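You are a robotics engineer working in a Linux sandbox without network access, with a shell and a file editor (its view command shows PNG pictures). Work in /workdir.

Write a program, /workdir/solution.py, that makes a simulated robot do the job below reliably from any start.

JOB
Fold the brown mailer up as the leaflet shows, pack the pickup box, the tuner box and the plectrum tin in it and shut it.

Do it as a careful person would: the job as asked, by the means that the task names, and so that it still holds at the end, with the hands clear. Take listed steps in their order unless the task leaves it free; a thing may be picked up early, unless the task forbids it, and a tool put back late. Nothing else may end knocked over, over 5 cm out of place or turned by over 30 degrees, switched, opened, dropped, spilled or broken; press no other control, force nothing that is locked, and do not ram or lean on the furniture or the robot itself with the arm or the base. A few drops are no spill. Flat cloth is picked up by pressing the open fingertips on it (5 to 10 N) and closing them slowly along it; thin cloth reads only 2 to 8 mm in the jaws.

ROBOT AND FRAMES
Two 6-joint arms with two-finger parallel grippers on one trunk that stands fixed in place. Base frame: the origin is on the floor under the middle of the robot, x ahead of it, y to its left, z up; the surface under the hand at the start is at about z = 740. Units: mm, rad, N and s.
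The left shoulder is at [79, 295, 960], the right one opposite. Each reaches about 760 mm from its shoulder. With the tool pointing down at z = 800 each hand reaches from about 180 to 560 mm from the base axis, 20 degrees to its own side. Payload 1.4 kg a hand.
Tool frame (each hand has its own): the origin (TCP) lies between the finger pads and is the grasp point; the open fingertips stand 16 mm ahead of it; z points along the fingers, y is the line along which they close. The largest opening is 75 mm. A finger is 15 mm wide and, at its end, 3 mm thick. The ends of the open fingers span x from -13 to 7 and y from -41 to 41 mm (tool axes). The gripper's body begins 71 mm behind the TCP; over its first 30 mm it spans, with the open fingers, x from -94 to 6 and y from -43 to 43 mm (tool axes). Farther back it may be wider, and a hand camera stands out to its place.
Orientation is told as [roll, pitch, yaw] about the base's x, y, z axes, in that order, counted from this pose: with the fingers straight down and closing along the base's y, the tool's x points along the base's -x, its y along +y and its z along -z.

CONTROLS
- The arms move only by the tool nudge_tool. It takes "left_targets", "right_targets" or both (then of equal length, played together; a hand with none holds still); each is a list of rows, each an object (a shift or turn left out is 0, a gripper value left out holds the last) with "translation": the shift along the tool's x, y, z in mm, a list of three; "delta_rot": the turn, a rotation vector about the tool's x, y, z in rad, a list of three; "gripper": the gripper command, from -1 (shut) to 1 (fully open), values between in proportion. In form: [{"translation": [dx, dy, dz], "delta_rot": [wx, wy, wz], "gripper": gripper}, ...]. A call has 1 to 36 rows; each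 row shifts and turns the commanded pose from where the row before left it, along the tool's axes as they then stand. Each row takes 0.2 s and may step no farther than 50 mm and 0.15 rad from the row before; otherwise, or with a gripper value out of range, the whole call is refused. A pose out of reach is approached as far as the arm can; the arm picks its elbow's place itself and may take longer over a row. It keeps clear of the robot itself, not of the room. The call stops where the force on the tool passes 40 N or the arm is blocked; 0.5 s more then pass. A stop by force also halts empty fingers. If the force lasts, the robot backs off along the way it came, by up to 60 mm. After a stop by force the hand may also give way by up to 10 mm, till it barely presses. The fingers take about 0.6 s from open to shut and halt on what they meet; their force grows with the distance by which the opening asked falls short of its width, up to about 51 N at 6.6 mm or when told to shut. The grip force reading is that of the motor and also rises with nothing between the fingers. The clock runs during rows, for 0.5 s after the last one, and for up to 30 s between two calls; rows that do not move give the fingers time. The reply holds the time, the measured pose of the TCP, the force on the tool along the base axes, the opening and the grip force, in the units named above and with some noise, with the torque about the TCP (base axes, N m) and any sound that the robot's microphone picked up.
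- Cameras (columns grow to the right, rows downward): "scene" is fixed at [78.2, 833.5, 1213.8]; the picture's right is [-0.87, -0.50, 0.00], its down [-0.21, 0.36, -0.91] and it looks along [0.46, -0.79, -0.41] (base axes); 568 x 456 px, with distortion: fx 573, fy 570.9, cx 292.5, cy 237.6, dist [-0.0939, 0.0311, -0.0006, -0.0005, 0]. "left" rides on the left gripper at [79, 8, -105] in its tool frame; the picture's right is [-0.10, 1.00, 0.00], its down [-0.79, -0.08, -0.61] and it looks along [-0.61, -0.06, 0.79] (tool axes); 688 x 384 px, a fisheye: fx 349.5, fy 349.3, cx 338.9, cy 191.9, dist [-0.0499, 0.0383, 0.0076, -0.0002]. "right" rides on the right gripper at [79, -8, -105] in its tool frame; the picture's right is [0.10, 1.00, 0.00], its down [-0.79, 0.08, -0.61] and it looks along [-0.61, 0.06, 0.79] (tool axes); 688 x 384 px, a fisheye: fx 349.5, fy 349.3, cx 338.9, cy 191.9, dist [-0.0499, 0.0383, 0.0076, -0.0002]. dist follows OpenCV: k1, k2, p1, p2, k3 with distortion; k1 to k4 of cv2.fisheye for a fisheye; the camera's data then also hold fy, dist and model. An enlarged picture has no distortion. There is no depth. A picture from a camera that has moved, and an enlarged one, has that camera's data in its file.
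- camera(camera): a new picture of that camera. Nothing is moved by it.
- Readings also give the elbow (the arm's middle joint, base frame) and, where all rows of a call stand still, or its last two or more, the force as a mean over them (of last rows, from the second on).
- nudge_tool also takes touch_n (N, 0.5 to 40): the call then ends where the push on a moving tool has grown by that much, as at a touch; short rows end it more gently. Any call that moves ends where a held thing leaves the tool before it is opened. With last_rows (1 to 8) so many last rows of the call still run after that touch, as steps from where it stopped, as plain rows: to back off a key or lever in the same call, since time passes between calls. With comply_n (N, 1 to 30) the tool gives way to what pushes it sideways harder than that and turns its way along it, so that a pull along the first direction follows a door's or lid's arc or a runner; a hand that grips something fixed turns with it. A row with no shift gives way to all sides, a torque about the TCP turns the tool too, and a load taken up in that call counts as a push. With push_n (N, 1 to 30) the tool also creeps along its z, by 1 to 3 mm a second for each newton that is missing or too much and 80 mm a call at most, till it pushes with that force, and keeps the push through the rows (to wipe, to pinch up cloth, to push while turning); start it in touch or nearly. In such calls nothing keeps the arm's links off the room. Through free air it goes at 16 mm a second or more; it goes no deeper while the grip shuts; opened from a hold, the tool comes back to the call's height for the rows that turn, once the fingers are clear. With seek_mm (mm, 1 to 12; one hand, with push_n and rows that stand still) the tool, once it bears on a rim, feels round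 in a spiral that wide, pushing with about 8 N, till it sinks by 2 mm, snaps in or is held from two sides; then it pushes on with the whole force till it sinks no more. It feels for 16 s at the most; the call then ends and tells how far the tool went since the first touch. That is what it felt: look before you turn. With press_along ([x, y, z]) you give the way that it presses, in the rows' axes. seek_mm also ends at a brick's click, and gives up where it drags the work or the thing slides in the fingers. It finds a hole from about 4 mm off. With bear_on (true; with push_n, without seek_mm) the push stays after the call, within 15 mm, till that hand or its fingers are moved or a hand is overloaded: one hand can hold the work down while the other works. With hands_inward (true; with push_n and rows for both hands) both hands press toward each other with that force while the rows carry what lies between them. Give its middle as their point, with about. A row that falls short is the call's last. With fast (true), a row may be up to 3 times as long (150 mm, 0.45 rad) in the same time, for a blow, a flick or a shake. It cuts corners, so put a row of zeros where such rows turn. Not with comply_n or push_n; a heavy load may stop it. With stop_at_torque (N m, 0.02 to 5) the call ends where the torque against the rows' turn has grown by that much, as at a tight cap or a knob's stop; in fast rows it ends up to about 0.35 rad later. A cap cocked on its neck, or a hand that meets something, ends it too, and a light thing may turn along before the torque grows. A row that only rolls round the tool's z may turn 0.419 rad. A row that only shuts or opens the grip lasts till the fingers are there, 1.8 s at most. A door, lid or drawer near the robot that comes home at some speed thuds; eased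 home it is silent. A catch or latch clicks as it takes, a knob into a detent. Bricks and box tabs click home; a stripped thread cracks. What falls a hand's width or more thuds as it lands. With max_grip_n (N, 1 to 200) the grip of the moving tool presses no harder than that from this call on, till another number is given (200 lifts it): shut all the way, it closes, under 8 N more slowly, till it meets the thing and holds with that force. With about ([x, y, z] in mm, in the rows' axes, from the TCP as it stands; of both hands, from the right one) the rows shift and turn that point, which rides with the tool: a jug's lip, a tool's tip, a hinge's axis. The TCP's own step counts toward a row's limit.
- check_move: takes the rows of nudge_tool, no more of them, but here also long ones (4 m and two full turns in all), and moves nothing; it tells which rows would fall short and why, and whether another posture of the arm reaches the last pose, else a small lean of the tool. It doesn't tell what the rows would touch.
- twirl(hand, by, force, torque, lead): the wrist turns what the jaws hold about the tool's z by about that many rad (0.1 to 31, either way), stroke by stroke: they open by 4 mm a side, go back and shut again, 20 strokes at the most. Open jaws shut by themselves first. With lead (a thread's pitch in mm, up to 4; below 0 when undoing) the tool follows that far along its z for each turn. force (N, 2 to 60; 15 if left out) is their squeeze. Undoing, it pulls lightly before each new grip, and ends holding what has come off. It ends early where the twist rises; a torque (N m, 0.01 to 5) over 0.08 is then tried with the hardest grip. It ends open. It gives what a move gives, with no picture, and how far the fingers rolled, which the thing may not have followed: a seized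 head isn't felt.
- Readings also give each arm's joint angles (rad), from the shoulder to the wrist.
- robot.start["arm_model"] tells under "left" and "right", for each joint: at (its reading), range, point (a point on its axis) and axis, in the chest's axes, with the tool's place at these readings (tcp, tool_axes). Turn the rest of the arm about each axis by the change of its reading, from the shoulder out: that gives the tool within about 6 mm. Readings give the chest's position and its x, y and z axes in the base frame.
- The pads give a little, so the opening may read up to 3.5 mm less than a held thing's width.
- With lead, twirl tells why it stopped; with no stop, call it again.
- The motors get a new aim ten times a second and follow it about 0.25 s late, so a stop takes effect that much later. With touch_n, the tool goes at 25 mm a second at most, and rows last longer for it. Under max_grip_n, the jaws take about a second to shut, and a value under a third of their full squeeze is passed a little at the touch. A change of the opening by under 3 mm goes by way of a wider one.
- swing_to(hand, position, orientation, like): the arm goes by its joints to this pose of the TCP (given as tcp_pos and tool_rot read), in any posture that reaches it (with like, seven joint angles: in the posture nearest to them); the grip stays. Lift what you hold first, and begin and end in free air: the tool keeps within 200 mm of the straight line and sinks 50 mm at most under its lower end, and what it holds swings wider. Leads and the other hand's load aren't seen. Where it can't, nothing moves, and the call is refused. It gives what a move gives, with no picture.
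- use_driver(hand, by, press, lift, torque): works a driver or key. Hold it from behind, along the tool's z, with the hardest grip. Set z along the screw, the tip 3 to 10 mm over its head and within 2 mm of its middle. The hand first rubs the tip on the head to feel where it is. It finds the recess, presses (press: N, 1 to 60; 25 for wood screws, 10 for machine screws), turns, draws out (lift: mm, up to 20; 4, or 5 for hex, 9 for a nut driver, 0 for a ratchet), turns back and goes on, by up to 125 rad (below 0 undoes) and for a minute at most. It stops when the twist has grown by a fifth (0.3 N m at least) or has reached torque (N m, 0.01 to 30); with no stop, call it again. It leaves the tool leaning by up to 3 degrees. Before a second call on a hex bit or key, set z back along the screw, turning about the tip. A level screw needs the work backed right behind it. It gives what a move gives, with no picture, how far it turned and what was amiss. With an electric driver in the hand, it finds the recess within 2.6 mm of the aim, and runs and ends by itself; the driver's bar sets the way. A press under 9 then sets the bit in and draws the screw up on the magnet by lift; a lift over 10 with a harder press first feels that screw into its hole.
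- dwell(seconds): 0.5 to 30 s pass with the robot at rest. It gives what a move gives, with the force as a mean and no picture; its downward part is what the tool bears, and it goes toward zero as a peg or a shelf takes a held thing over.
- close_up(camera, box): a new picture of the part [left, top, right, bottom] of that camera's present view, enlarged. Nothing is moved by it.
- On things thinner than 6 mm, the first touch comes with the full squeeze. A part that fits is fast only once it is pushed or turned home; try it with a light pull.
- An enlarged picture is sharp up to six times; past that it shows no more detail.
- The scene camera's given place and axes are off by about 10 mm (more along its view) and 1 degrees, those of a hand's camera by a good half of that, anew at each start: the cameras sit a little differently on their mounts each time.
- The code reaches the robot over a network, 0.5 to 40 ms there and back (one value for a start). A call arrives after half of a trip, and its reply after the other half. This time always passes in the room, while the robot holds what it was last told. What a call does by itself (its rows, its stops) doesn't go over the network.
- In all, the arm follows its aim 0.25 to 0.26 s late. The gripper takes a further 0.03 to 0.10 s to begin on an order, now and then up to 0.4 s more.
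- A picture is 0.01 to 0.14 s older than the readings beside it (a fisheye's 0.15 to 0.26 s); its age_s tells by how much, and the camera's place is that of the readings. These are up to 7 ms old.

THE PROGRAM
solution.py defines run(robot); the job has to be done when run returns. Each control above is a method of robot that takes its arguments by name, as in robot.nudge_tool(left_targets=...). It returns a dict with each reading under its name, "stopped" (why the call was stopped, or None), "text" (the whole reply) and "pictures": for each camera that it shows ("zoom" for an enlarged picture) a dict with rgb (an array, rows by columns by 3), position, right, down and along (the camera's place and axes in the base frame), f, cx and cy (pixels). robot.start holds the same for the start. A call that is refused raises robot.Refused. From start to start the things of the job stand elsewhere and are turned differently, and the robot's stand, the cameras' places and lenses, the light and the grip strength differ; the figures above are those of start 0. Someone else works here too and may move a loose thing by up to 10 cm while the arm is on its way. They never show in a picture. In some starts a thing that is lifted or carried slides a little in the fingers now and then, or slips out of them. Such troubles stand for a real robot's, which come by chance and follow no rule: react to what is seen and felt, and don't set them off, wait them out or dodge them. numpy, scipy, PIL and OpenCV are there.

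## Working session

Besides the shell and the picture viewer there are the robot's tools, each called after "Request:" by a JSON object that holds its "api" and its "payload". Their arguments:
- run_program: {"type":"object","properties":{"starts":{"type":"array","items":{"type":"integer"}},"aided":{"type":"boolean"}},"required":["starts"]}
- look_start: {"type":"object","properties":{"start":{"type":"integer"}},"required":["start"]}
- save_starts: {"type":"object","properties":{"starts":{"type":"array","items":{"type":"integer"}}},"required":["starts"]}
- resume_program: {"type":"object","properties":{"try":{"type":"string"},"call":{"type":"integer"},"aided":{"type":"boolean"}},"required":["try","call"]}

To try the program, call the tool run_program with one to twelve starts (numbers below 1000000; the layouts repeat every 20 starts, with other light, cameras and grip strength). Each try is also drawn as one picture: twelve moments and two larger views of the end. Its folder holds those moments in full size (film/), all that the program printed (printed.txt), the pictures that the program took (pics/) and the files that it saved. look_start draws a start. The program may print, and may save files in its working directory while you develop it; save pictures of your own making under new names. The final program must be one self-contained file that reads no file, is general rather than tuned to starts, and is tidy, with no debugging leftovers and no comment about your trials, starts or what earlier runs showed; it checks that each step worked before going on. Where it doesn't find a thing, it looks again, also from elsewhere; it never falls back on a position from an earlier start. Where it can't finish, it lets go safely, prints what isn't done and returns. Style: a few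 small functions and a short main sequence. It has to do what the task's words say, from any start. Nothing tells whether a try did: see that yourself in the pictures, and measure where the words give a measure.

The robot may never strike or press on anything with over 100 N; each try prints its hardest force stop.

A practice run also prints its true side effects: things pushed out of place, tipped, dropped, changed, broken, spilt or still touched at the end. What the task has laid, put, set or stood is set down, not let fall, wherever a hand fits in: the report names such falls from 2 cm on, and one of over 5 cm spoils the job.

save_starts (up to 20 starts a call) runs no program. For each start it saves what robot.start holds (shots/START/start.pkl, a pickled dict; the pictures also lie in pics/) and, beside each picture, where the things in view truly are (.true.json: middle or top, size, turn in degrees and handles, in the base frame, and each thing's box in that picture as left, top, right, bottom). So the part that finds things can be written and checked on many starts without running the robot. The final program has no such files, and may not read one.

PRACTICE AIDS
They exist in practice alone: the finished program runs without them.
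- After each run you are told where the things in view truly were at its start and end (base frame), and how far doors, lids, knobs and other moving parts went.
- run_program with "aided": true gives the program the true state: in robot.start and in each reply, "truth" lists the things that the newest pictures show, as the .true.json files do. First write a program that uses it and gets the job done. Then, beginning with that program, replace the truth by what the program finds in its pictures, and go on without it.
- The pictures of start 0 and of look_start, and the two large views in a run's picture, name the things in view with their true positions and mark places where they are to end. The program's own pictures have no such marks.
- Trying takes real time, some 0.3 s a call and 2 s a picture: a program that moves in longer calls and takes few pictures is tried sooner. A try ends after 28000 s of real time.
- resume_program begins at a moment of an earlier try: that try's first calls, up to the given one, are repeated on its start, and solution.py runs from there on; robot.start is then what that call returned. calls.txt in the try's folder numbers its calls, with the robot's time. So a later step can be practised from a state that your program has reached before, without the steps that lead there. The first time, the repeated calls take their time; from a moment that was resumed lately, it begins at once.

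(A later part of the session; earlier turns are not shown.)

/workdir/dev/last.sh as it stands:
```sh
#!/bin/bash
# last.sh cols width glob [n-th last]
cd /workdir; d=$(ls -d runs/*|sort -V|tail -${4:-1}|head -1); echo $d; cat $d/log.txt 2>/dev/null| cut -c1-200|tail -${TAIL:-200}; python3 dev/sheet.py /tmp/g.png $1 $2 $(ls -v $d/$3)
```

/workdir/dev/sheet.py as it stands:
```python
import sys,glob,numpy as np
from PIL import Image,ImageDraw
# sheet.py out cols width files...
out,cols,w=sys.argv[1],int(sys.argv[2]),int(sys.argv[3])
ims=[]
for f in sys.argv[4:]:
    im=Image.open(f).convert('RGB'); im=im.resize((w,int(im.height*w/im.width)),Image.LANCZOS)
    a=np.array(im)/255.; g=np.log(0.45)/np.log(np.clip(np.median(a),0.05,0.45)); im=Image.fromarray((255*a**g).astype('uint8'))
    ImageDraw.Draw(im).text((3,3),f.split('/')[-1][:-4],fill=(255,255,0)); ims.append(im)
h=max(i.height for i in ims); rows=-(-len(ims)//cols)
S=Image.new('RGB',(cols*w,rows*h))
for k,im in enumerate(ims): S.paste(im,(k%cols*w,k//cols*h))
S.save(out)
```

```bash
cd /workdir; cat src/g_lid.py dev/devlib.py dev/e23.py dev/e22.py dev/e21.py
```

```text
# ---------------------------------------------------------------- the lid

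LEAN = 84
LID = Crease(BACK.at(LEAN, 67.8, behind=0), (1, 0, 0))


def lid_hand(rig, side, box):
    """A hand that comes at the lid's edge from the side, one finger in front of the lid and one behind."""
    return Hand(rig, side, box, turn((0, 1, 0), 90 - LEAN) @ leaning(side, 45, 0, (0, -1, 0)))


def hold_lid(rig, side, box):
    hand = lid_hand(rig, side, box)
    way = [hand.at(LID.at(LEAN, 120, side * 145, 0)), hand.at(LID.at(LEAN, 46, side * 68, 0))]
    hand.go((*way[0], 60), way[1], step=30, free=True)
    hand.go(20, 0, rest=2, tag='lid held')


def crease_flap(rig, side, box):
    """Bend the flap forward, so that it stays about half way."""
    flap = Crease(LID.at(LEAN, 99.6, side * 15, 0), LID.along(LEAN), LID.along(LEAN + 90))
    hand = Hand(rig, side, box, leaning(side, 45, 5, (0, 1, 0)))
    hand.go((*hand.at(flap.at(0, 52, side * 150, 22)), 0), hand.at(flap.at(0, 52, 0, 18)), step=30, free=True, tag='behind')
    peek(rig, side)
    for angle in (10, 35, 60, 80, 98):
        push = flap.force(angle, 2.2)
        rig.move({side: [hand.at(flap.at(angle, 52, 0, 4), push)], -side: [box[:3, :3] @ (-push * (1, 1, 0))]}, step=10, tag=f'f{angle}')
    rig.move({side: [hand.at(flap.at(70, 52, 0, 4)), hand.at(flap.at(40, 52, 0, 12)), hand.at(flap.at(40, 52, side * 150, 12))],
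              -side: [FREE]}, step=20, tag='off')


def wing_grip(rig, side, box, angle, opening, force=0, behind=3, reach=38):
    """The waypoint with the front fingertip on a wing's outer face."""
    wing, hand = Crease(LID.at(LEAN, 50, side * 77.1, 0), (0, side, 0), LID.along(LEAN + 90)), lid_hand(rig, side, box)
    hand.point = vec(-2, np.sign(-hand.R[0, 1]) * opening / 2, 16)
    return *hand.at(wing.at(angle, reach, 0, behind), wing.force(angle, force)), opening


def fold_wing(rig, side, box):
    """Push a wing round with one finger, then squeeze it toward the lid with both."""
    rig.go(side, wing_grip(rig, side, box, 0, 40, behind=22, reach=85), wing_grip(rig, side, box, 0, 40, behind=20), step=30, free=True, tag='behind')
    peek(rig, side)
    for angle, opening in ((10, 40), (40, 45), (70, 55), (100, 52), (120, 42), (140, 31), (160, 17)):
        rig.go(side, wing_grip(rig, side, box, angle, opening, 1.2 * (angle < 130), 6 if angle < 60 else 2), step=10, tag=f'w{angle}')
    rig.go(side, (*wing_grip(rig, side, box, 175, 7)[:2], 0), step=5, rest=2, tag='squeezed')
    note('   N', rig.reply[NAME[side] + '_grasp_force'])


def leave_wings(rig, box):
    rig.move({side: [wing_grip(rig, side, box, angle, opening) for angle, opening in ((140, 33), (110, 50), (80, 55))]
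              + [wing_grip(rig, side, box, 80, 55, behind=60)] for side in NAME}, step=15, tag='off')


def shut_lid(rig, side, box):
    """Lead the flap into the box with a fingertip, while the other hand backs the box, and press the lid down."""
    stop = Hand(rig, -side, box, leaning(-side, 45, -12), (4, 0, 16))
    way = [stop.at((75, -side * 160, 110)), stop.at((75, -side * 120, 25)), stop.at((66, -side * 25, 10))]
    stop.go((*way[0], 0), *way[1:], stop.at((55, -side * 25, 10)), step=25, tag='stop')
    hand = Hand(rig, side, box, None)

    def at(lid, angle, reach, ahead, force=0, behind=3.5):
        flap = Crease(LID.at(lid, 99.6, behind=0), LID.along(lid), LID.along(lid + 90))
        return hand.at(flap.at(angle, reach, -side * 10, behind), flap.force(angle, force), leaning(side, 32, ahead, (0, 1, 0)))

    hand.go((*hand.at((45, side * 150, 215), R=leaning(side, 40, 5, (0, 1, 0))), 0), at(LEAN, 45, 45, 8, behind=18), step=30, free=True)
    peek(rig, side)
    for stage in ((92, 52, 42, 5, 1), (105, 70, 40, 10, 1.5), (120, 90, 38, 20, 2), (132, 104, 36, 30, 2), (145, 110, 33, 38, 2.5), (158, 106, 28, 42, 2)):
        hand.go(at(*stage), step=8, tag=f's{stage[0]}')
        if stage[0] in (120, 145, 158): shot(rig, 'lid', (0, 0, 90), 110)
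    hand.go(at(158, 100, 20, 42, behind=25), step=10, tag='off')
    hand.R = leaning(side, 20, 10, (0, 1, 0))
    hand.go(hand.at((-50, 0, 140)), hand.at((-25, 0, 130)), step=20, tag='over'); shot(rig, 'over', (0, 0, 90), 110)
    hand.go(hand.at((-32, 0, 100)), hand.at((-36, 0, 72), 3 * DOWN), step=8, tag='pressed'); shot(rig, 'pressed', (0, 0, 90), 110)
    hand.go(hand.at((-36, 0, 150)), step=15, tag='off')
    stop.go(*way[::-1], step=25)
# ---------------------------------------------------------------- DEV
import pickle, builtins, os
from PIL import Image
np.set_printoptions(precision=1,suppress=True,linewidth=200)
_LOG=open('log.txt','w')
def note(*a): builtins.print(*[f'{x:.1f}' if isinstance(x,float) else x for x in a],file=_LOG,flush=True)
QUIET=[0]; TR={}; S={}; FAR=[]
def far(*a): FAR.append(a)
def short(k): return ''.join(w[0] for w in k.split())
def tr(r):
    T={t['name'].replace('brown mailer ',''):t for t in r.get('truth',[])}; TR.update(T)
    out=[]
    for k,t in T.items():
        if 'now' in t and abs(t['now']-S.get(('ang',k),0))>1.5: S['ang',k]=t['now']; out.append(f"{short(k)}={t['now']:.0f}")
        if k in('brown mailer','pickup box','tuner box','plectrum tin'):
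            s=f"{short(k)}@{t['centre'][0]:.0f},{t['centre'][1]:.0f},{t['centre'][2]:.0f},{t['yaw']+90:.0f},{t['tilt']}"
            if s!=S.get(('pos',k)): S['pos',k]=s; out.append(s)
    return ' '.join(out)
class Spy:
    def __init__(s,robot): s._r=robot; s.start=robot.start; s.Refused=robot.Refused; s.n=0
    def __getattr__(s,k):
        def f(**kw):
            r=s.last=getattr(s._r,k)(**kw); s.n+=1
            if r.get('stopped') and 'left the tool' in r['stopped']: note(f'   [{s.n}] left the tool')
            return r
        return f
_move=Rig.move
def move(s,paths,tag='',**k):
    err=None
    try: ok=_move(s,paths,**k)
    except Failed as e: ok=False; err=e
    r=s.reply; f=lambda a:','.join(f'{x:.0f}' for x in a); B=S.get('box',np.eye(4))
    t=tr(r); snd=[l for l in r['text'].split('\n') if 'sound' in l or 'heard' in l]
    if tag or (t and not QUIET[0]) or not ok or snd:
        note(f'[{s.robot.n}]{tag}',*[f"{NAME[h][0]}:{f(apply(inverse(B)@s[h].pose,TIP))} e{f(B[:3,:3].T@(s[h].pose-s[h].goal)[:3,3])} F{f(B[:3,:3].T@s[h].force)} w{s[h].width:.0f}" for h in paths],*snd,t)
    if FAR: note('   FAR',len(FAR),*max(FAR,key=lambda a:a[2])); FAR.clear()
    if not ok: note('   STOP',r['stopped'],[l for l in r['text'].split('\n') if not l.startswith(('left_','right_','chest','time_s')) and 'joints allow' not in l])
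    S['hist'][s.robot.n]=dict(arms={h:(a.errors,a.aim,a.opening,a.sent,a.push) for h,a in s.arms.items()},S={k:v for k,v in S.items() if k not in('hist','rig')},TR=dict(TR),t=r['time_s'])
    pickle.dump(S['hist'],open('hist.pkl','wb'))
    if err: raise err
    return ok
Rig.move=move
def begin(robot,run=None,call=None):
    rig=S['rig']=Rig(Spy(robot)); S['hist']={}
    if run:
        H=pickle.load(open(f'/workdir/runs/{run}/hist.pkl','rb')); n=max(k for k in H if k<=call); h=H[n]
        for sd,a in rig.arms.items(): v=h['arms'][sd]; a.errors,a.aim,a.opening,a.sent,a.push=v if len(v)>3 else (*v,v[1],np.zeros(3)); a.sent=np.r_[a.sent[:6],a.opening]
        S.update(h['S']); TR.update(h['TR']); rig.robot.n=call; S['hist']={k:v for k,v in H.items() if k<=n}; note('resumed',n)
    else:
        S['scene']=robot.start['pictures']['scene']; tr(robot.start)
        S['box']=calibrate(rig); t=TR.get('brown mailer')
        if t: S['W']=S['box']@inverse(on_table(*t['centre'][:2],t['yaw']+90))
        rig.go(LEFT,75,tag='calibrated')
    S['strict']=1
    return rig
def truebox():
    S.setdefault('W',S['box']@inverse(on_table(350,23,2)))
    t=TR['brown mailer']; S['box']=S['W']@on_table(*t['centre'][:2],t['yaw']+90); return S['box']
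def shot(rig,name,X=(0,0,50),half=170):
    if S.get('fake'): return
    v=View(S['scene']); X=apply(S['box'],X); c=v.pixels(X); h=half*v.picture['f']/apply(inverse(v.pose),X)[2]; H,W=v.light.shape
    r=rig.robot.close_up(camera='scene',box=[int(x) for x in(max(0,c[0]-h*1.25),max(0,c[1]-h),min(W,c[0]+h*1.25),min(H,c[1]+h))])
    im=r['pictures']['zoom']['rgb']; im=np.clip((im/255.)**.8*255*1.15,0,255).astype('u1')
    Image.fromarray(im).save(f's{rig.robot.n:03d}_{name}.png'); t=tr(r)
    if t: note(f'[{rig.robot.n}]pic {name}',t)
    return View(r['pictures']['zoom'])
def hand(rig,side,name):
    if S.get('fake'): return
    v=rig.look(side); Image.fromarray(v.picture['rgb']).save(f's{rig.robot.n:03d}_{name}.png'); t=tr(rig.robot.last)
    if t: note(f'[{rig.robot.n}]pic {name}',t)
    return v
def now(name):
    t=TR.get(name); return t['now'] if t else np.nan
def peek(rig,side):
    if not S.get('fake'): rig.look(side); tr(rig.robot.last)
def tipshot(rig,side,name,c=None,half=22):
    if S.get('fake'): return
    if c is None:
        v=rig.look(side); c=v.pixels(apply(rig[side].pose,S['tip']))
    r=rig.robot.close_up(camera=NAME[side],box=[int(x) for x in(c[0]-half*1.8,c[1]-half,c[0]+half*1.8,c[1]+half)]); tr(r)
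    Image.fromarray(r['pictures']['zoom']['rgb']).save(f's{rig.robot.n:03d}_{name}.png'); return c
def canreach(rig,side,T):
    """ask the controller about a straight move from the present aim"""
    a=rig[side]; q,miss=a.joints_for(T)
    if miss>2: return f'ik{miss:.0f}'
    step=inverse(a.chain(a.sent[:6])[0])@a.chain(q)[0]
    t=rig.robot.check_move(**{NAME[side]+'_targets':[{'translation':step[:3,3].tolist(),'delta_rot':rotvec(step[:3,:3]).tolist()}]})['text']
    import re
    m=re.search(r'row \d+: ([^\n;.]*)',t)
    return m.group(1)[-28:] if m else 'ok'

def guarded(f):
    def run(robot):
        try: f(robot)
        except Failed as e: note('FAILED',str(e)[:80]); shot(S.pop('rig'),'failed',(0,0,70),190)
    return run

def ang(rig,side,t):
    r=rig.reply; n=NAME[side]; a=[now(f'{n} {k}') for k in('outer wall','wall top','inner wall')]
    tab=88+68*cos(a[0])+7*cos(a[0]+a[1])+69*cos(sum(a)),1.5+68*sin(a[0])+7*sin(a[0]+a[1])+69*sin(sum(a))
    note('  ',t,vec(*a),'tab %.1f %.1f'%tab,'N',r[n+'_grasp_force'],'w',rig[side].width,'walls',now('front wall'),now('back wall'))
@guarded
def run(robot):
    rig=begin(robot,'058_start4',222); B=truebox(); s=RIGHT; stand_by(rig,s,B)
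    hold_lid(rig,-s,B); crease_flap(rig,s,B); stand_by(rig,s,B); B=truebox()
    fold_wing(rig,s,B); shot(rig,'wing',(30,0,120),130)
    rig.go(-s,40,rig[-s].goal@frame(p=(0,0,-95)),step=25)
    fold_wing(rig,-s,B); leave_wings(rig,B); shot(rig,'wings',(30,0,120),130)
    for h in NAME: stand_by(rig,h,B)
    B=truebox(); shut_lid(rig,s,B)
    for h in NAME: stand_by(rig,h,B)
    rig.take(rig.robot.dwell(seconds=10)); shot(rig,'end',(0,0,60),110)
@guarded
def run(robot):
    rig=begin(robot,'056_start4',171); B=truebox(); s=RIGHT; peek(rig,LEFT)
    h=Hand(rig,LEFT,B,leaning(LEFT,42,0,(0,1,0))); H=LEFT,[(*h.at((-54,40,44)),36),h.at((-56,80,115))]
    lock_side(rig,s,B); stand_by(rig,s,B); let_up(rig,H); stand_by(rig,-s,B); B=truebox(); s=LEFT
    H=hold_wall(rig,-s,B); peek(rig,s); B=truebox()
    fold_side(rig,s,B); stand_by(rig,s,B); let_up(rig,H); stand_by(rig,-s,B); B=truebox()
    shot(rig,'box',(0,0,50),130)
@guarded
def run(robot):
    rig=begin(robot,'046_start4',71); B=truebox(); s=RIGHT
    fold_front(rig,s,B); B=truebox()
    for s in (LEFT,RIGHT):
        stand_by(rig,s,B)
        H=hold_open(rig,-s,B)
        for wall in (FRONT,BACK):
            fold_ear(rig,s,B,wall); B=truebox()
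        stand_by(rig,s,B); let_up(rig,H)
    shot(rig,'ears',(0,0,50),130); B=truebox()
    H=hold_down(rig,-s,B,(6,-s*34),inward=30,ahead=16)
    right_walls(rig,s,B); shot(rig,'up',(0,0,50),130); B=truebox()
    stand_by(rig,s,B)
    fold_side(rig,s,B)
```

```bash
cd /workdir; cat src/c_views.py src/d_blank.py; cat dev/fake.py dev/clear.py
```

```text
# ---------------------------------------------------------------- pictures

class View:
    """A picture with its camera's pose and its colour maps."""

    def __init__(self, picture, arm=None):
        self.picture, self.arm = picture, arm
        axes = np.stack([picture[k] for k in ('right', 'down', 'along')], 1)
        self.pose = self.given = frame(Rotation.from_matrix(axes).as_matrix(), picture['position'])
        if arm:
            self.joints = arm.joints
            self.pose = arm.true_camera(self.joints, self.given)
        log = np.log(cv2.GaussianBlur(picture['rgb'].astype('f4') + 4, (0, 0), .8))
        self.warmth = (log[..., 0] + log[..., 1]) / 2 - log[..., 2]
        self.redness = log[..., 0] - log[..., 1]
        self.light = log.mean(2)

    def pixels(self, points, pose=None):
        p = self.picture
        x, y, z = np.moveaxis(apply(inverse(self.pose if pose is None else pose), points), -1, 0)
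        k = p.get('dist')
        if p.get('model') == 'fisheye':
            r = np.hypot(x, y) + 1e-9
            t = np.minimum(np.arctan2(r, z), 1.4)
            scale = t * np.polyval([k[3], k[2], k[1], k[0], 1], t * t) / r
            x, y = x * scale, y * scale
        else:
            x, y = np.clip([x, y] / np.maximum(z, 1e-3), -2, 2)
            if p.get('model') == 'radial':
                r = x * x + y * y
                scale = np.polyval([k[4], k[1], k[0], 1], r)
                x, y = (x * scale + 2 * k[2] * x * y + k[3] * (r + 2 * x * x),
                        y * scale + 2 * k[3] * x * y + k[2] * (r + 2 * y * y))
        return np.stack([p['cx'] + p['f'] * x, p['cy'] + p.get('fy', p['f']) * y], -1)

    def sample(self, image, points, pose=None):
        """An image's values where the points show; NaN outside it."""
        px = self.pixels(points, pose).astype('f4')
        values = cv2.remap(image, px.reshape(len(px), -1, 2), None, cv2.INTER_LINEAR, borderValue=np.nan)
        return values.reshape(px.shape[:-1])

    def browns(self):
        """Warmth and light where card or wood shows, NaN elsewhere."""
        ground = grid(np.arange(230, 520, 4), np.arange(-200, 240, 4), TABLE)
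        warmth, redness = self.sample(self.warmth, ground), self.sample(self.redness, ground)
        brown = warmth > np.nanpercentile(warmth, 85) - .35
        mask = (abs(self.warmth - np.median(warmth[brown]) - .04) < .22) & (abs(self.redness - np.median(redness[brown])) < .12)
        mask = cv2.erode(mask.astype('u1'), np.ones((5, 5))) > 0
        return [np.where(mask, image, np.nan).astype('f4') for image in (self.warmth, self.light)]


def grid(xs, ys, z):
    return np.stack(np.meshgrid(xs, ys, z, indexing='ij'), -1)[:, :, 0].astype(float)


# ---------------------------------------------------------------- the flat blank

OUTLINE = [(-119, 12), (-119, 85), (-117, 87), (-115.5, 109), (-101, 132), (-58.5, 132), (-54.5, 128), (-52.5, 133),
           (-52.5, 156), (-48.3, 157), (-45.5, 229), (45.5, 229), (48.3, 157), (52.5, 156), (52.5, 133), (54.5, 128),
           (58.5, 132), (101, 132), (115.5, 109), (117, 87), (123, 80), (127.5, 97), (140.5, 115), (163, 135.5),
           (191, 135.5), (211, 77.5), (218.9, 77.5), (221, 72.3), (263, 72.3), (275, 66), (280.5, 55), (280.5, 0)]
CREASES = [((-51.5, 0), (-51.5, 80)), ((51.5, 0), (51.5, 80)), ((119.3, 0), (119.3, 72)), ((218.9, 0), (218.9, 68)),
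           ((-48, 88), (-16, 88)), ((48, 88), (16, 88)), ((60, 85), (112, 85)), ((-60, 85), (-112, 85)),
           ((128, 77.1), (205, 77.1))]
STEP_FILTER = vec(-1, -1, -1, -1, -1, -.5, 0, .5, 1, 1, 1, 1, 1) / 5.5
LINE_FILTER = vec(1, 1, .6, 0, -.6, -1.2, -1.6, -1.2, -.6, 0, .6, 1, 1) / 5.2


def along(segments, spacing=6):
    """Points spread along segments of the blank's left half and of its mirror image, and their normals."""
    points, normals = [], []
    for a, b in np.array(list(segments), float):
        count = int(np.linalg.norm(b - a) // spacing)
        for k in range(count):
            points.append([*a + (b - a) * (k + .5) / count, 3])
            normals.append(np.cross((0, 0, 1), [*unit(b - a), 0]))
    return [np.vstack([half, np.multiply(half, [1, -1, 1])]) for half in (points, normals)]


EDGE_POINTS, EDGE_NORMALS = along(zip(OUTLINE, OUTLINE[1:]))
CREASE_POINTS, CREASE_NORMALS = along(CREASES)


def search_blank(view):
    """Likely places (x, y, yaw) of the flat blank, best first: its outline is less warm than the wood."""
    xs, ys = np.arange(-150, 900, 4), np.arange(-520, 540, 4)
    top = view.sample(view.browns()[0], grid(xs, ys, TABLE + 3))
    slopes = [cv2.GaussianBlur(np.nan_to_num(np.clip(g, -.03, .03)), (0, 0), 1.3) for g in np.gradient(top)]
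    found = []
    for yaw in range(-51, 52, 3):
        R = turn((0, 0, 1), yaw)
        cells = np.round(EDGE_POINTS @ R.T / 4).astype(int)
        score = sum(n[0] * slopes[0][82 + i:166 + i, 76 + j:188 + j] + n[1] * slopes[1][82 + i:166 + i, 76 + j:188 + j]
                    for (i, j, _), n in zip(cells, EDGE_NORMALS @ R.T))
        i, j = np.unravel_index(score.argmax(), score.shape)
        found.append((score[i, j], xs[82 + i], ys[76 + j], yaw))
    return [place[1:] for place in sorted(found, reverse=True)[:3]]


def fit_blank(view, box, reaches=(16, 12, 8, 5, 3, 3)):
    """The camera's pose in the box's axes, from the blank's edges and creases, and how many points agree."""
    warmth, light = view.browns()
    points, normals = np.vstack([EDGE_POINTS, CREASE_POINTS]), np.vstack([EDGE_NORMALS, CREASE_NORMALS])
    tangents, is_edge = np.cross((0, 0, 1), normals), np.arange(len(points)) < len(EDGE_POINTS)
    guess, x = inverse(box) @ view.pose, np.zeros(6)
    for reach in reaches:
        pose, across = guess @ offset(x), np.arange(-reach - 3, reach + 3.1, .5)
        strips = (points[:, None, None] + normals[:, None, None] * across[:, None, None]
                  + tangents[:, None, None] * vec(-2, 0, 2)[:, None])
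        windows = [np.lib.stride_tricks.sliding_window_view(view.sample(image, strips, pose).mean(2), 13, 1)
                   for image in (warmth, light)]
        shifts, good = peaks(np.where(is_edge[:, None], windows[0] @ STEP_FILTER, windows[1] @ LINE_FILTER), .015)
        if good.sum() < 30:
            return pose, 0
        seen = (points + normals * (shifts / 2 - reach)[:, None])[good]
        px = view.pixels(seen, pose)
        way = (view.pixels(seen + tangents[good], pose) - px)[:, ::-1] * [-1, 1]
        way /= np.linalg.norm(way, axis=1)[:, None]
        fit = least_squares(lambda x: np.r_[((view.pixels(points[good], guess @ offset(x)) - px) * way).sum(1),
                                            x / vec(40, 40, 40, .15, .15, .15)],
                            x, loss='cauchy', f_scale=reach / 5, x_scale=vec(1, 1, 1, .003, .003, .003))
        x = fit.x
    return guess @ offset(x), int((abs(fit.fun[:-6]) < 1).sum())


def peaks(responses, least):
    """Where each row peaks, between its samples, and whether that peak can be trusted."""
    rows, filled = np.arange(len(responses)), np.nan_to_num(responses)
    best = filled.argmax(1)
    k = np.clip(best, 1, filled.shape[1] - 2)
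    before, top, after = filled[rows, k - 1], filled[rows, k], filled[rows, k + 1]
    good = (np.isfinite(responses).mean(1) > .7) & (top > least) & (k == best)
    return k + (before - after) / np.minimum(before + after - 2 * top, -1e-6) / 2, good


def flat_place(T):
    return vec(*T[:2, 3], np.degrees(np.arctan2(T[1, 0], T[0, 0])))


def sight_blank(view, guess=None):
    """The camera's pose in the box's axes, or None if the flat blank is not made out."""
    pose, agreeing = fit_blank(view, guess) if guess is not None else (None, 0)
    if agreeing < 170:
        pose, agreeing = max((fit_blank(view, on_table(*place)) for place in search_blank(view)), key=lambda f: f[1])
    note('sight', agreeing)
    return pose if agreeing >= 170 else None


def adjust(rig, sights, box):
    """Fit both arms' errors and the blank's place to all sights; gives the blank's frame and each sight's miss."""
    def misses(x):
        errors, box = {LEFT: x[:18], RIGHT: x[18:36]}, on_table(*x[36:])
        moves = [inverse(box @ seen) @ view.arm.true_camera(view.joints, view.given, errors[view.arm.side])
                 for view, seen in sights]
        return np.array([np.r_[apply(T, (0, 0, 200)) - (0, 0, 200), 150 * rotvec(T[:3, :3])] for T in moves]) * 2

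    spread = np.tile(Arm.SPREAD, 2)
    x = np.r_[rig[LEFT].errors, rig[RIGHT].errors, flat_place(box)]
    x = least_squares(lambda x: np.r_[misses(x).ravel(), x[:36] / spread], x, loss='soft_l1', f_scale=2,
                      x_scale=np.r_[spread, 10, 10, 2], ftol=1e-4).x
    rig[LEFT].errors, rig[RIGHT].errors = x[:18], x[18:36]
    return on_table(*x[36:]), np.linalg.norm(misses(x), axis=1) / 2


def parked(side):
    return frame(pointing((0, 0, -1), (-1, 0, 0)), (300, 300 * side, 985)), 75


def survey_poses(side, box):
    """Varied poses from which a hand's camera sees the middle of the blank."""
    target = apply(box, (40, 0, 0))
    for ahead, inward, roll, distance in ((0, 5, 0, 200), (-12, 10, -35, 150), (-5, 40, 0, 170), (25, 30, 30, 170),
                                          (20, 35, 90, 170), (0, 5, 70, 130), (30, -5, 10, 130)):
        R = turn((1, 0, 0), -side * inward) @ turn((0, 1, 0), -ahead) @ turn((0, 0, 1), -side * roll) @ parked(side)[0][:3, :3]
        T = tool(target, R, vec(15, 0, 0) + distance * vec(-.25, 0, .97))
        T[:3, 3] = np.maximum(T[:3, 3], (285, -np.inf, TABLE + 85))
        yield T


def calibrate(rig):
    """Look at the flat blank from many sides, learn the arms' errors from it and give its frame."""
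    rig.move({side: [parked(side)] for side in NAME})
    sights, box = [], None
    for side in NAME:
        overview = frame(pointing((0, -.1 * side, -1), (-1, 0, 0)), (340, 70 * side, 965))
        rig.go(side, overview, rest=1)
        view = rig.look(side)
        seen = sight_blank(view)
        if seen is not None:
            sights.append((view, seen))
            box = adjust(rig, sights, view.pose @ inverse(seen))[0]
        for T in survey_poses(side, box):
            if rig[side].reaches(T) and rig.go(side, T, rest=1):
                view = rig.look(side)
                seen = sight_blank(view, box)
                if seen is not None:
                    sights.append((view, seen))
        box, misses = adjust(rig, sights, box)
        note('cal', flat_place(box), misses, np.degrees(rig[side].errors[:6]), rig[side].errors[6:9], rig[side].errors[12:15])
        rig.go(side, parked(side))
    return box


"""fake.py run call : dry run of solution.py with perfect arms from a resumed state"""
import sys,pickle,os,numpy as np
run,call=sys.argv[1],int(sys.argv[2]); os.makedirs('/tmp/fk',exist_ok=True); os.chdir('/tmp/fk')
G={}; exec(compile(open('/workdir/solution.py').read(),'solution.py','exec'),G)
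H=pickle.load(open(f'/workdir/runs/{run}/hist.pkl','rb')); h=H[call]
st=pickle.load(open(f"/workdir/shots/{int(run.split('start')[1])%20}/start.pkl",'rb'))
class Fake:
    Refused=ValueError
    def __init__(s):
        s.arms={sd:G['Arm'](sd,st) for sd in(1,-1)}; s.t=h['t']
        for sd,a in s.arms.items(): v=h['arms'][sd]; a.joints=v[3][:6] if len(v)>3 else v[1]; a.width=v[2]
        s.start={**st,**s.reply()}
    def reply(s):
        r={'stopped':None,'text':'','time_s':s.t}
        for a in s.arms.values():
            T=a.chain(a.joints)[0]; n=a.name; q=np.zeros(7); q[a.JOINTS]=a.joints
            r.update({n+'_tcp_pos':T[:3,3],n+'_tool_rot':G['Rotation'].from_matrix(T[:3,:3]*[-1,1,-1]).as_euler('xyz'),n+'_joint angles':q,n+'_grip_width':a.width,n+'_ft_force':[0,0,0],n+'_grasp_force':0})
        return r
    def dwell(s,seconds): return s.reply()
    def nudge_tool(s,**k):
        for a in s.arms.values():
            for row in k.get(a.name+'_targets',[]):
                t,w=np.array(row['translation']),np.array(row.get('delta_rot',[0,0,0]))
                assert np.linalg.norm(t)<=50 and np.linalg.norm(w)<=.15,row
                a.joints=a.solve(a.chain(a.joints)[0]@G['offset'](np.r_[t,w]),a.joints)[0]
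                if "gripper" in row: a.width=max(2,(row["gripper"]+1)*37.5)
        s.t+=1; return s.reply()
G['S']['fake']=1
try: G['run'](Fake())
finally:
    L=open('log.txt').read().split('\n')
    for i,l in enumerate(L):
        if 'FAR' in l: print(L[i-1][:50],l)
    print('dry run done',L[-2][:30])
"""offline clearance of the hand against the folded mailer"""
import pickle,numpy as np,glob
G={'far':lambda *a:0,'S':{'fake':1},'note':print}
for f in sorted(glob.glob('/workdir/src/[a-y]_*.py')): exec(compile(open(f).read(),f,'exec'),G)
globals().update(G)
np.set_printoptions(precision=1,suppress=True,linewidth=200)
ST=pickle.load(open('/workdir/shots/4/start.pkl','rb')); ARM={s:Arm(s,ST) for s in (1,-1)}
def boxpts(x,y,z,d=4):
    ax=[np.linspace(a,b,max(2,int(abs(b-a)/d)+1)) for a,b in (x,y,z)]; P=np.stack(np.meshgrid(*ax,indexing='ij'),-1); m=np.ones(P.shape[:3],bool); m[1:-1,1:-1,1:-1]=0; return P[m]
def cyl(c,a,r,l0,l1):
    a=unit(a); e=unit(np.cross(a,(.3,.5,.81))); f=np.cross(a,e); t=np.linspace(0,6.283,36)
    return np.array([c+a*l+q*(e*np.cos(k)+f*np.sin(k)) for l in np.linspace(l0,l1,int(abs(l1-l0)/5)+2) for k in t for q in ((r,) if l not in(l0,l1) else (r,r*.66,r*.33))])
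def parts(T,o,side,B):
    fin=[]
    for z in np.arange(16,-72,-3.):
        x0=np.interp(-z,[-16,0,20,40,56,71],[-8,-20,-35,-55,-97,-97]); t=np.interp(-z,[-16,0,20,40,60],[2,6.5,12,19,24])
        for x in np.linspace(x0,4,int((4-x0)/4)+2):
            for y in (o/2,o/2+t): fin+=[(x,y,z),(x,-y,z)]
    fin=np.array(fin)
    P={'tip':fin[fin[:,2]>-5],'fin':fin[fin[:,2]<=-5],'body':boxpts((-97,5),(-43,43),(-71,-92)),'motor':cyl(vec(-46,0,0),(0,0,1),30,-92,-200),
       'cam':np.vstack([boxpts((-20,70),(-6,6),(-119,-131)),boxpts((67,102),(side*8-17,side*8+17),(-105,-142))])}
    P={k:apply(T,v) for k,v in P.items()}
    a=ARM[side]; q,miss=a.joints_for(B@T,a.at); _,pts,axes=a.chain(q); Bi=inverse(B)
    z=T[:3,2]; ax=Bi[:3,:3]@axes[4]; c=apply(T,(-44,0,-166))
    if ax@(c-apply(Bi,a.points[0]))<0: ax=-ax
    P['wrist']=cyl(c,ax,30,0,100)
    return P,miss,q
def dist(P,M,outline):
    p=apply(inverse(M),P); poly=np.array(outline,float); a,b=poly,np.roll(poly,-1,0); e=b-a
    r=p[:,None,:2]-a; t=np.clip((r*e).sum(2)/(e*e).sum(1),0,1); d=np.linalg.norm(r-t[...,None]*e,axis=2).min(1)
    c=e[:,0]*r[...,1]-e[:,1]*r[...,0]; d[(c>=0).all(1)|(c<=0).all(1)]=0
    return np.hypot(d,np.maximum(abs(p[:,2]-1.5)-1.5,0)).min()
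def clear(T,o,side,angles,B=on_table(382,30,0),lim=12,skip=(),show=True):
    P,miss,q=parts(T,o,side,B); M=folded(angles); out={}
    for k,pts in P.items():
        if k!='tip' and pts[:,2].min()<lim+18: out[k,'table']=pts[:,2].min()
        for n,(_,_,_,ol) in PANELS.items():
            if (k,n) in skip or k in skip or n in skip: continue
            d=dist(pts,M[n],ol)
            if d<lim: out[k,n]=d
    s=' '.join(f'{k}/{n}={d:.0f}' for (k,n),d in sorted(out.items(),key=lambda a:a[1]))+(f' MISS{miss:.0f}' if miss>1 else '')
    return s if show else (min([d for (k,n),d in out.items() if n!='table']+[lim]),miss)
def state(front=0,back=0,ears=0,left=None,right=None,**k):
    a={'front':front,'back':back}
    for n in('left','right'):
        for e in('front ear','back ear'): a[f'{n} {e}']=ears
    for n,v in(('left',left),('right',right)):
        if v: a.update(zip((f'{n} outer',f'{n} top',f'{n} inner'),v))
    a.update({n.replace('_',' '):v for n,v in k.items()}); return a
from scipy.spatial import cKDTree as KD
def between(P,Q):
    return min((round(KD(a).query(b)[0].min()),k,l) for k,a in P.items() for l,b in Q.items())
class DryRig:
    """prints clearances along the waypoints; set .A (angles) before each call"""
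    def __init__(s,B,A,lim=10): s.B,s.A,s.lim=B,A,lim; s.o={1:0,-1:0}; s.T={}; s.reply={'left_grasp_force':0,'right_grasp_force':0}
    def go(s,side,*path,tag='',**k): s.move({side:path},tag=tag)
    def move(s,paths,tag='',**k):
        for side,path in paths.items():
            for w in path:
                T=None
                for p in w if isinstance(w,tuple) else (w,):
                    if np.ndim(p)==2: T=inverse(s.B)@p
                    elif np.ndim(p)==0: s.o[side]=p
                if T is None: continue
                s.T[side]=T; A=s.A(tag) if callable(s.A) else s.A
                o=between(*[parts(s.T[h],s.o[h],h,s.B)[0] for h in (1,-1)]) if len(s.T)>1 else (99,)
                print(NAME[side][0],tag,apply(T,TIP).round(),clear(T,s.o[side],side,A,s.B,s.lim),o if o[0]<40 else '')
G['peek']=G['shot']=G['note']=G['ang']=lambda *a:0
```

```bash
cd /workdir; dev/last.sh 3 520 's*.png' | tail -70; ls runs/060_start4 runs/060_start4/film; ls shots/4 shots/4/pics; cat runs/060_start4/calls.txt | tail -5
```

```text
runs/060_start4
resumed 222
[223] r:-52,-200,126 e-7,-4,-4 F-1,0,-0 w36 bm@387,48,741,2,0
[225]lid held l:63,68,115 e-0,0,0 F-0,0,0 w2 bm@386,48,742,2,0
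[226]behind r:94,-17,218 e2,-2,1 F0,-0,-0 w0 
[228]f10 r:67,-14,216 e-2,1,-4 F-1,-2,-1 w0 l:66,69,115 e3,1,0 F-3,0,1 w2 bm@387,50,742,0,0 llw=2 tf=10 l=3
[229]f35 r:53,-15,214 e6,-0,-1 F6,0,3 w0 l:66,68,115 e2,0,0 F-2,2,1 w2 bm@385,50,742,-2,0 tf=18
[230]f60 r:45,-15,212 e15,-1,10 F7,0,5 w0 l:64,67,115 e1,-1,0 F-4,1,0 w2 bm@384,50,742,-2,0 tf=24
[231]f80 r:45,-13,202 e23,1,15 F4,1,4 w0 l:64,66,115 e0,-2,0 F-1,2,2 w2 bm@384,50,741,-2,0 tf=31
[232]f98 r:48,-11,192 e29,4,21 F4,1,5 w0 l:63,66,115 e-1,-2,0 F-4,0,1 w2 bm@384,49,741,-1,0 tf=37
[233]off r:48,-163,214 e-1,2,-4 F4,1,1 w0 l:62,65,115 e-2,-3,0 F-1,0,1 w2 bm@382,45,742,0,0 l=0 tf=15
[234] r:-49,-192,130 e-4,3,-0 F0,-0,0 w0 bm@385,44,742,1,0
[235]behind r:107,-116,115 e4,-2,-1 F1,1,0 w40 
[237]w10 r:78,-113,119 e-4,2,1 F-4,0,-1 w40 rlw=17
[238]w40 r:66,-107,121 e-1,2,1 F5,-0,-2 w45 bm@383,45,742,0,0 rlw=37
[239]w70 r:57,-92,121 e1,-1,0 F5,-1,-1 w55 bm@382,46,742,0,0 rlw=69
[240]w100 r:53,-71,121 e1,-0,-0 F1,-1,-0 w52 bm@384,46,742,1,0 rlw=103
[241]w120 r:47,-58,120 e-4,0,-1 F-2,-2,-1 w42 rlw=121
[242]w140 r:51,-52,122 e-3,-4,0 F-2,-1,1 w31 bm@386,46,742,1,0 rlw=134
[243]w160 r:57,-44,120 e-1,-3,-0 F0,-1,0 w18 bm@385,47,742,1,1 rlw=157
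[244]squeezed r:59,-44,120 e-3,-5,-0 F-1,-3,0 w6 bm@384,48,742,0,0 rlw=172
   N 58.0
[246] l:71,135,179 e2,-4,-3 F-3,-1,0 w40 bm@386,55,742,-1,0
[247]behind l:103,112,110 e-1,-2,-6 F1,0,-1 w40 
[249]w10 l:84,113,120 e1,-2,2 F4,1,-0 w40 bm@384,56,742,-1,1 llw=13
[250]w40 l:74,111,121 e7,2,1 F4,2,-1 w45 bm@378,55,742,0,1 llw=19
[251]w70 l:72,101,123 e15,10,2 F4,5,-2 w54 bm@370,52,742,2,0 llw=22
[252]w100 l:74,86,124 e21,15,3 F4,7,-0 w52 bm@369,49,742,2,0 llw=25
[253]w120 l:74,75,124 e21,16,3 F4,7,0 w41 bm@369,48,742,2,0 llw=30
[254]w140 l:74,67,123 e19,18,3 F3,8,1 w31 bm@370,48,742,2,1 llw=36
[255]w160 l:77,55,125 e18,14,4 F3,3,0 w17 bm@371,48,742,1,0 llw=16
[256]squeezed l:75,49,124 e13,11,4 F0,3,1 w0 bm@376,49,742,0,0 llw=15
   N 44.6
[257]off l:66,140,126 e2,-1,6 F-2,-1,-0 w55 r:62,-140,122 e-3,2,2 F-2,1,0 w55 bm@362,43,741,24,0 rlw=104
[261]stop l:58,27,8 e-1,2,-1 F1,-0,-1 w0 bm@362,40,741,24,0
[262] r:53,12,214 e-1,2,-0 F-3,-1,-0 w0 bm@363,40,741,25,0
[264]s92 r:18,8,189 e-4,-1,-7 F4,1,0 w0 
[265]s105 r:-10,6,163 e-3,-3,-9 F3,0,1 w0 
[266]s120 r:-26,5,134 e-0,-5,-5 F1,1,0 w0 
[268]s132 r:-26,7,114 e5,-3,-1 F2,-0,0 w0 
[269]s145 r:-23,9,105 e11,-1,9 F1,-1,2 w0 
[271]s158 r:-31,8,87 e9,-2,8 F-0,-0,1 w0 
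[273]off r:-61,8,91 e1,-1,-1 F2,0,-1 w0 
[274]over r:-25,-0,129 e-0,-0,-1 F-3,-1,-1 w0 bm@362,40,741,25,0
[276]pressed r:-44,-7,62 e-8,-6,-9 F-2,-0,0 w0 
[278]off r:-36,-2,146 e0,-2,-4 F-1,-1,-1 w0 
[279] l:78,160,106 e-1,0,-3 F1,-0,-0 w0 bm@366,39,741,23,0
runs/060_start4:
calls.txt
film
film.png
hist.pkl
log.txt
pics
printed.txt
s245_wing.png
s258_wings.png
s267_lid.png
s270_lid.png
s272_lid.png
s275_over.png
s277_pressed.png
s283_end.png
solution.py

runs/060_start4/film:
00_565s.png
01_565s.png
02_598s.png
03_598s.png
04_598s.png
05_630s.png
06_630s.png
07_664s.png
08_664s.png
09_664s.png
10_675s.png
11_675s.png
shots/4:
pics
start.pkl

shots/4/pics:
000_left.json
000_left.png
000_left.true.json
000_right.json
000_right.png
000_right.true.json
000_scene.json
000_scene.png
000_scene.true.json
279 658.8 s nudge_tool
280 660.3 s nudge_tool
281 664.0 s nudge_tool
282 674.5 s dwell
283 674.6 s close_up
```

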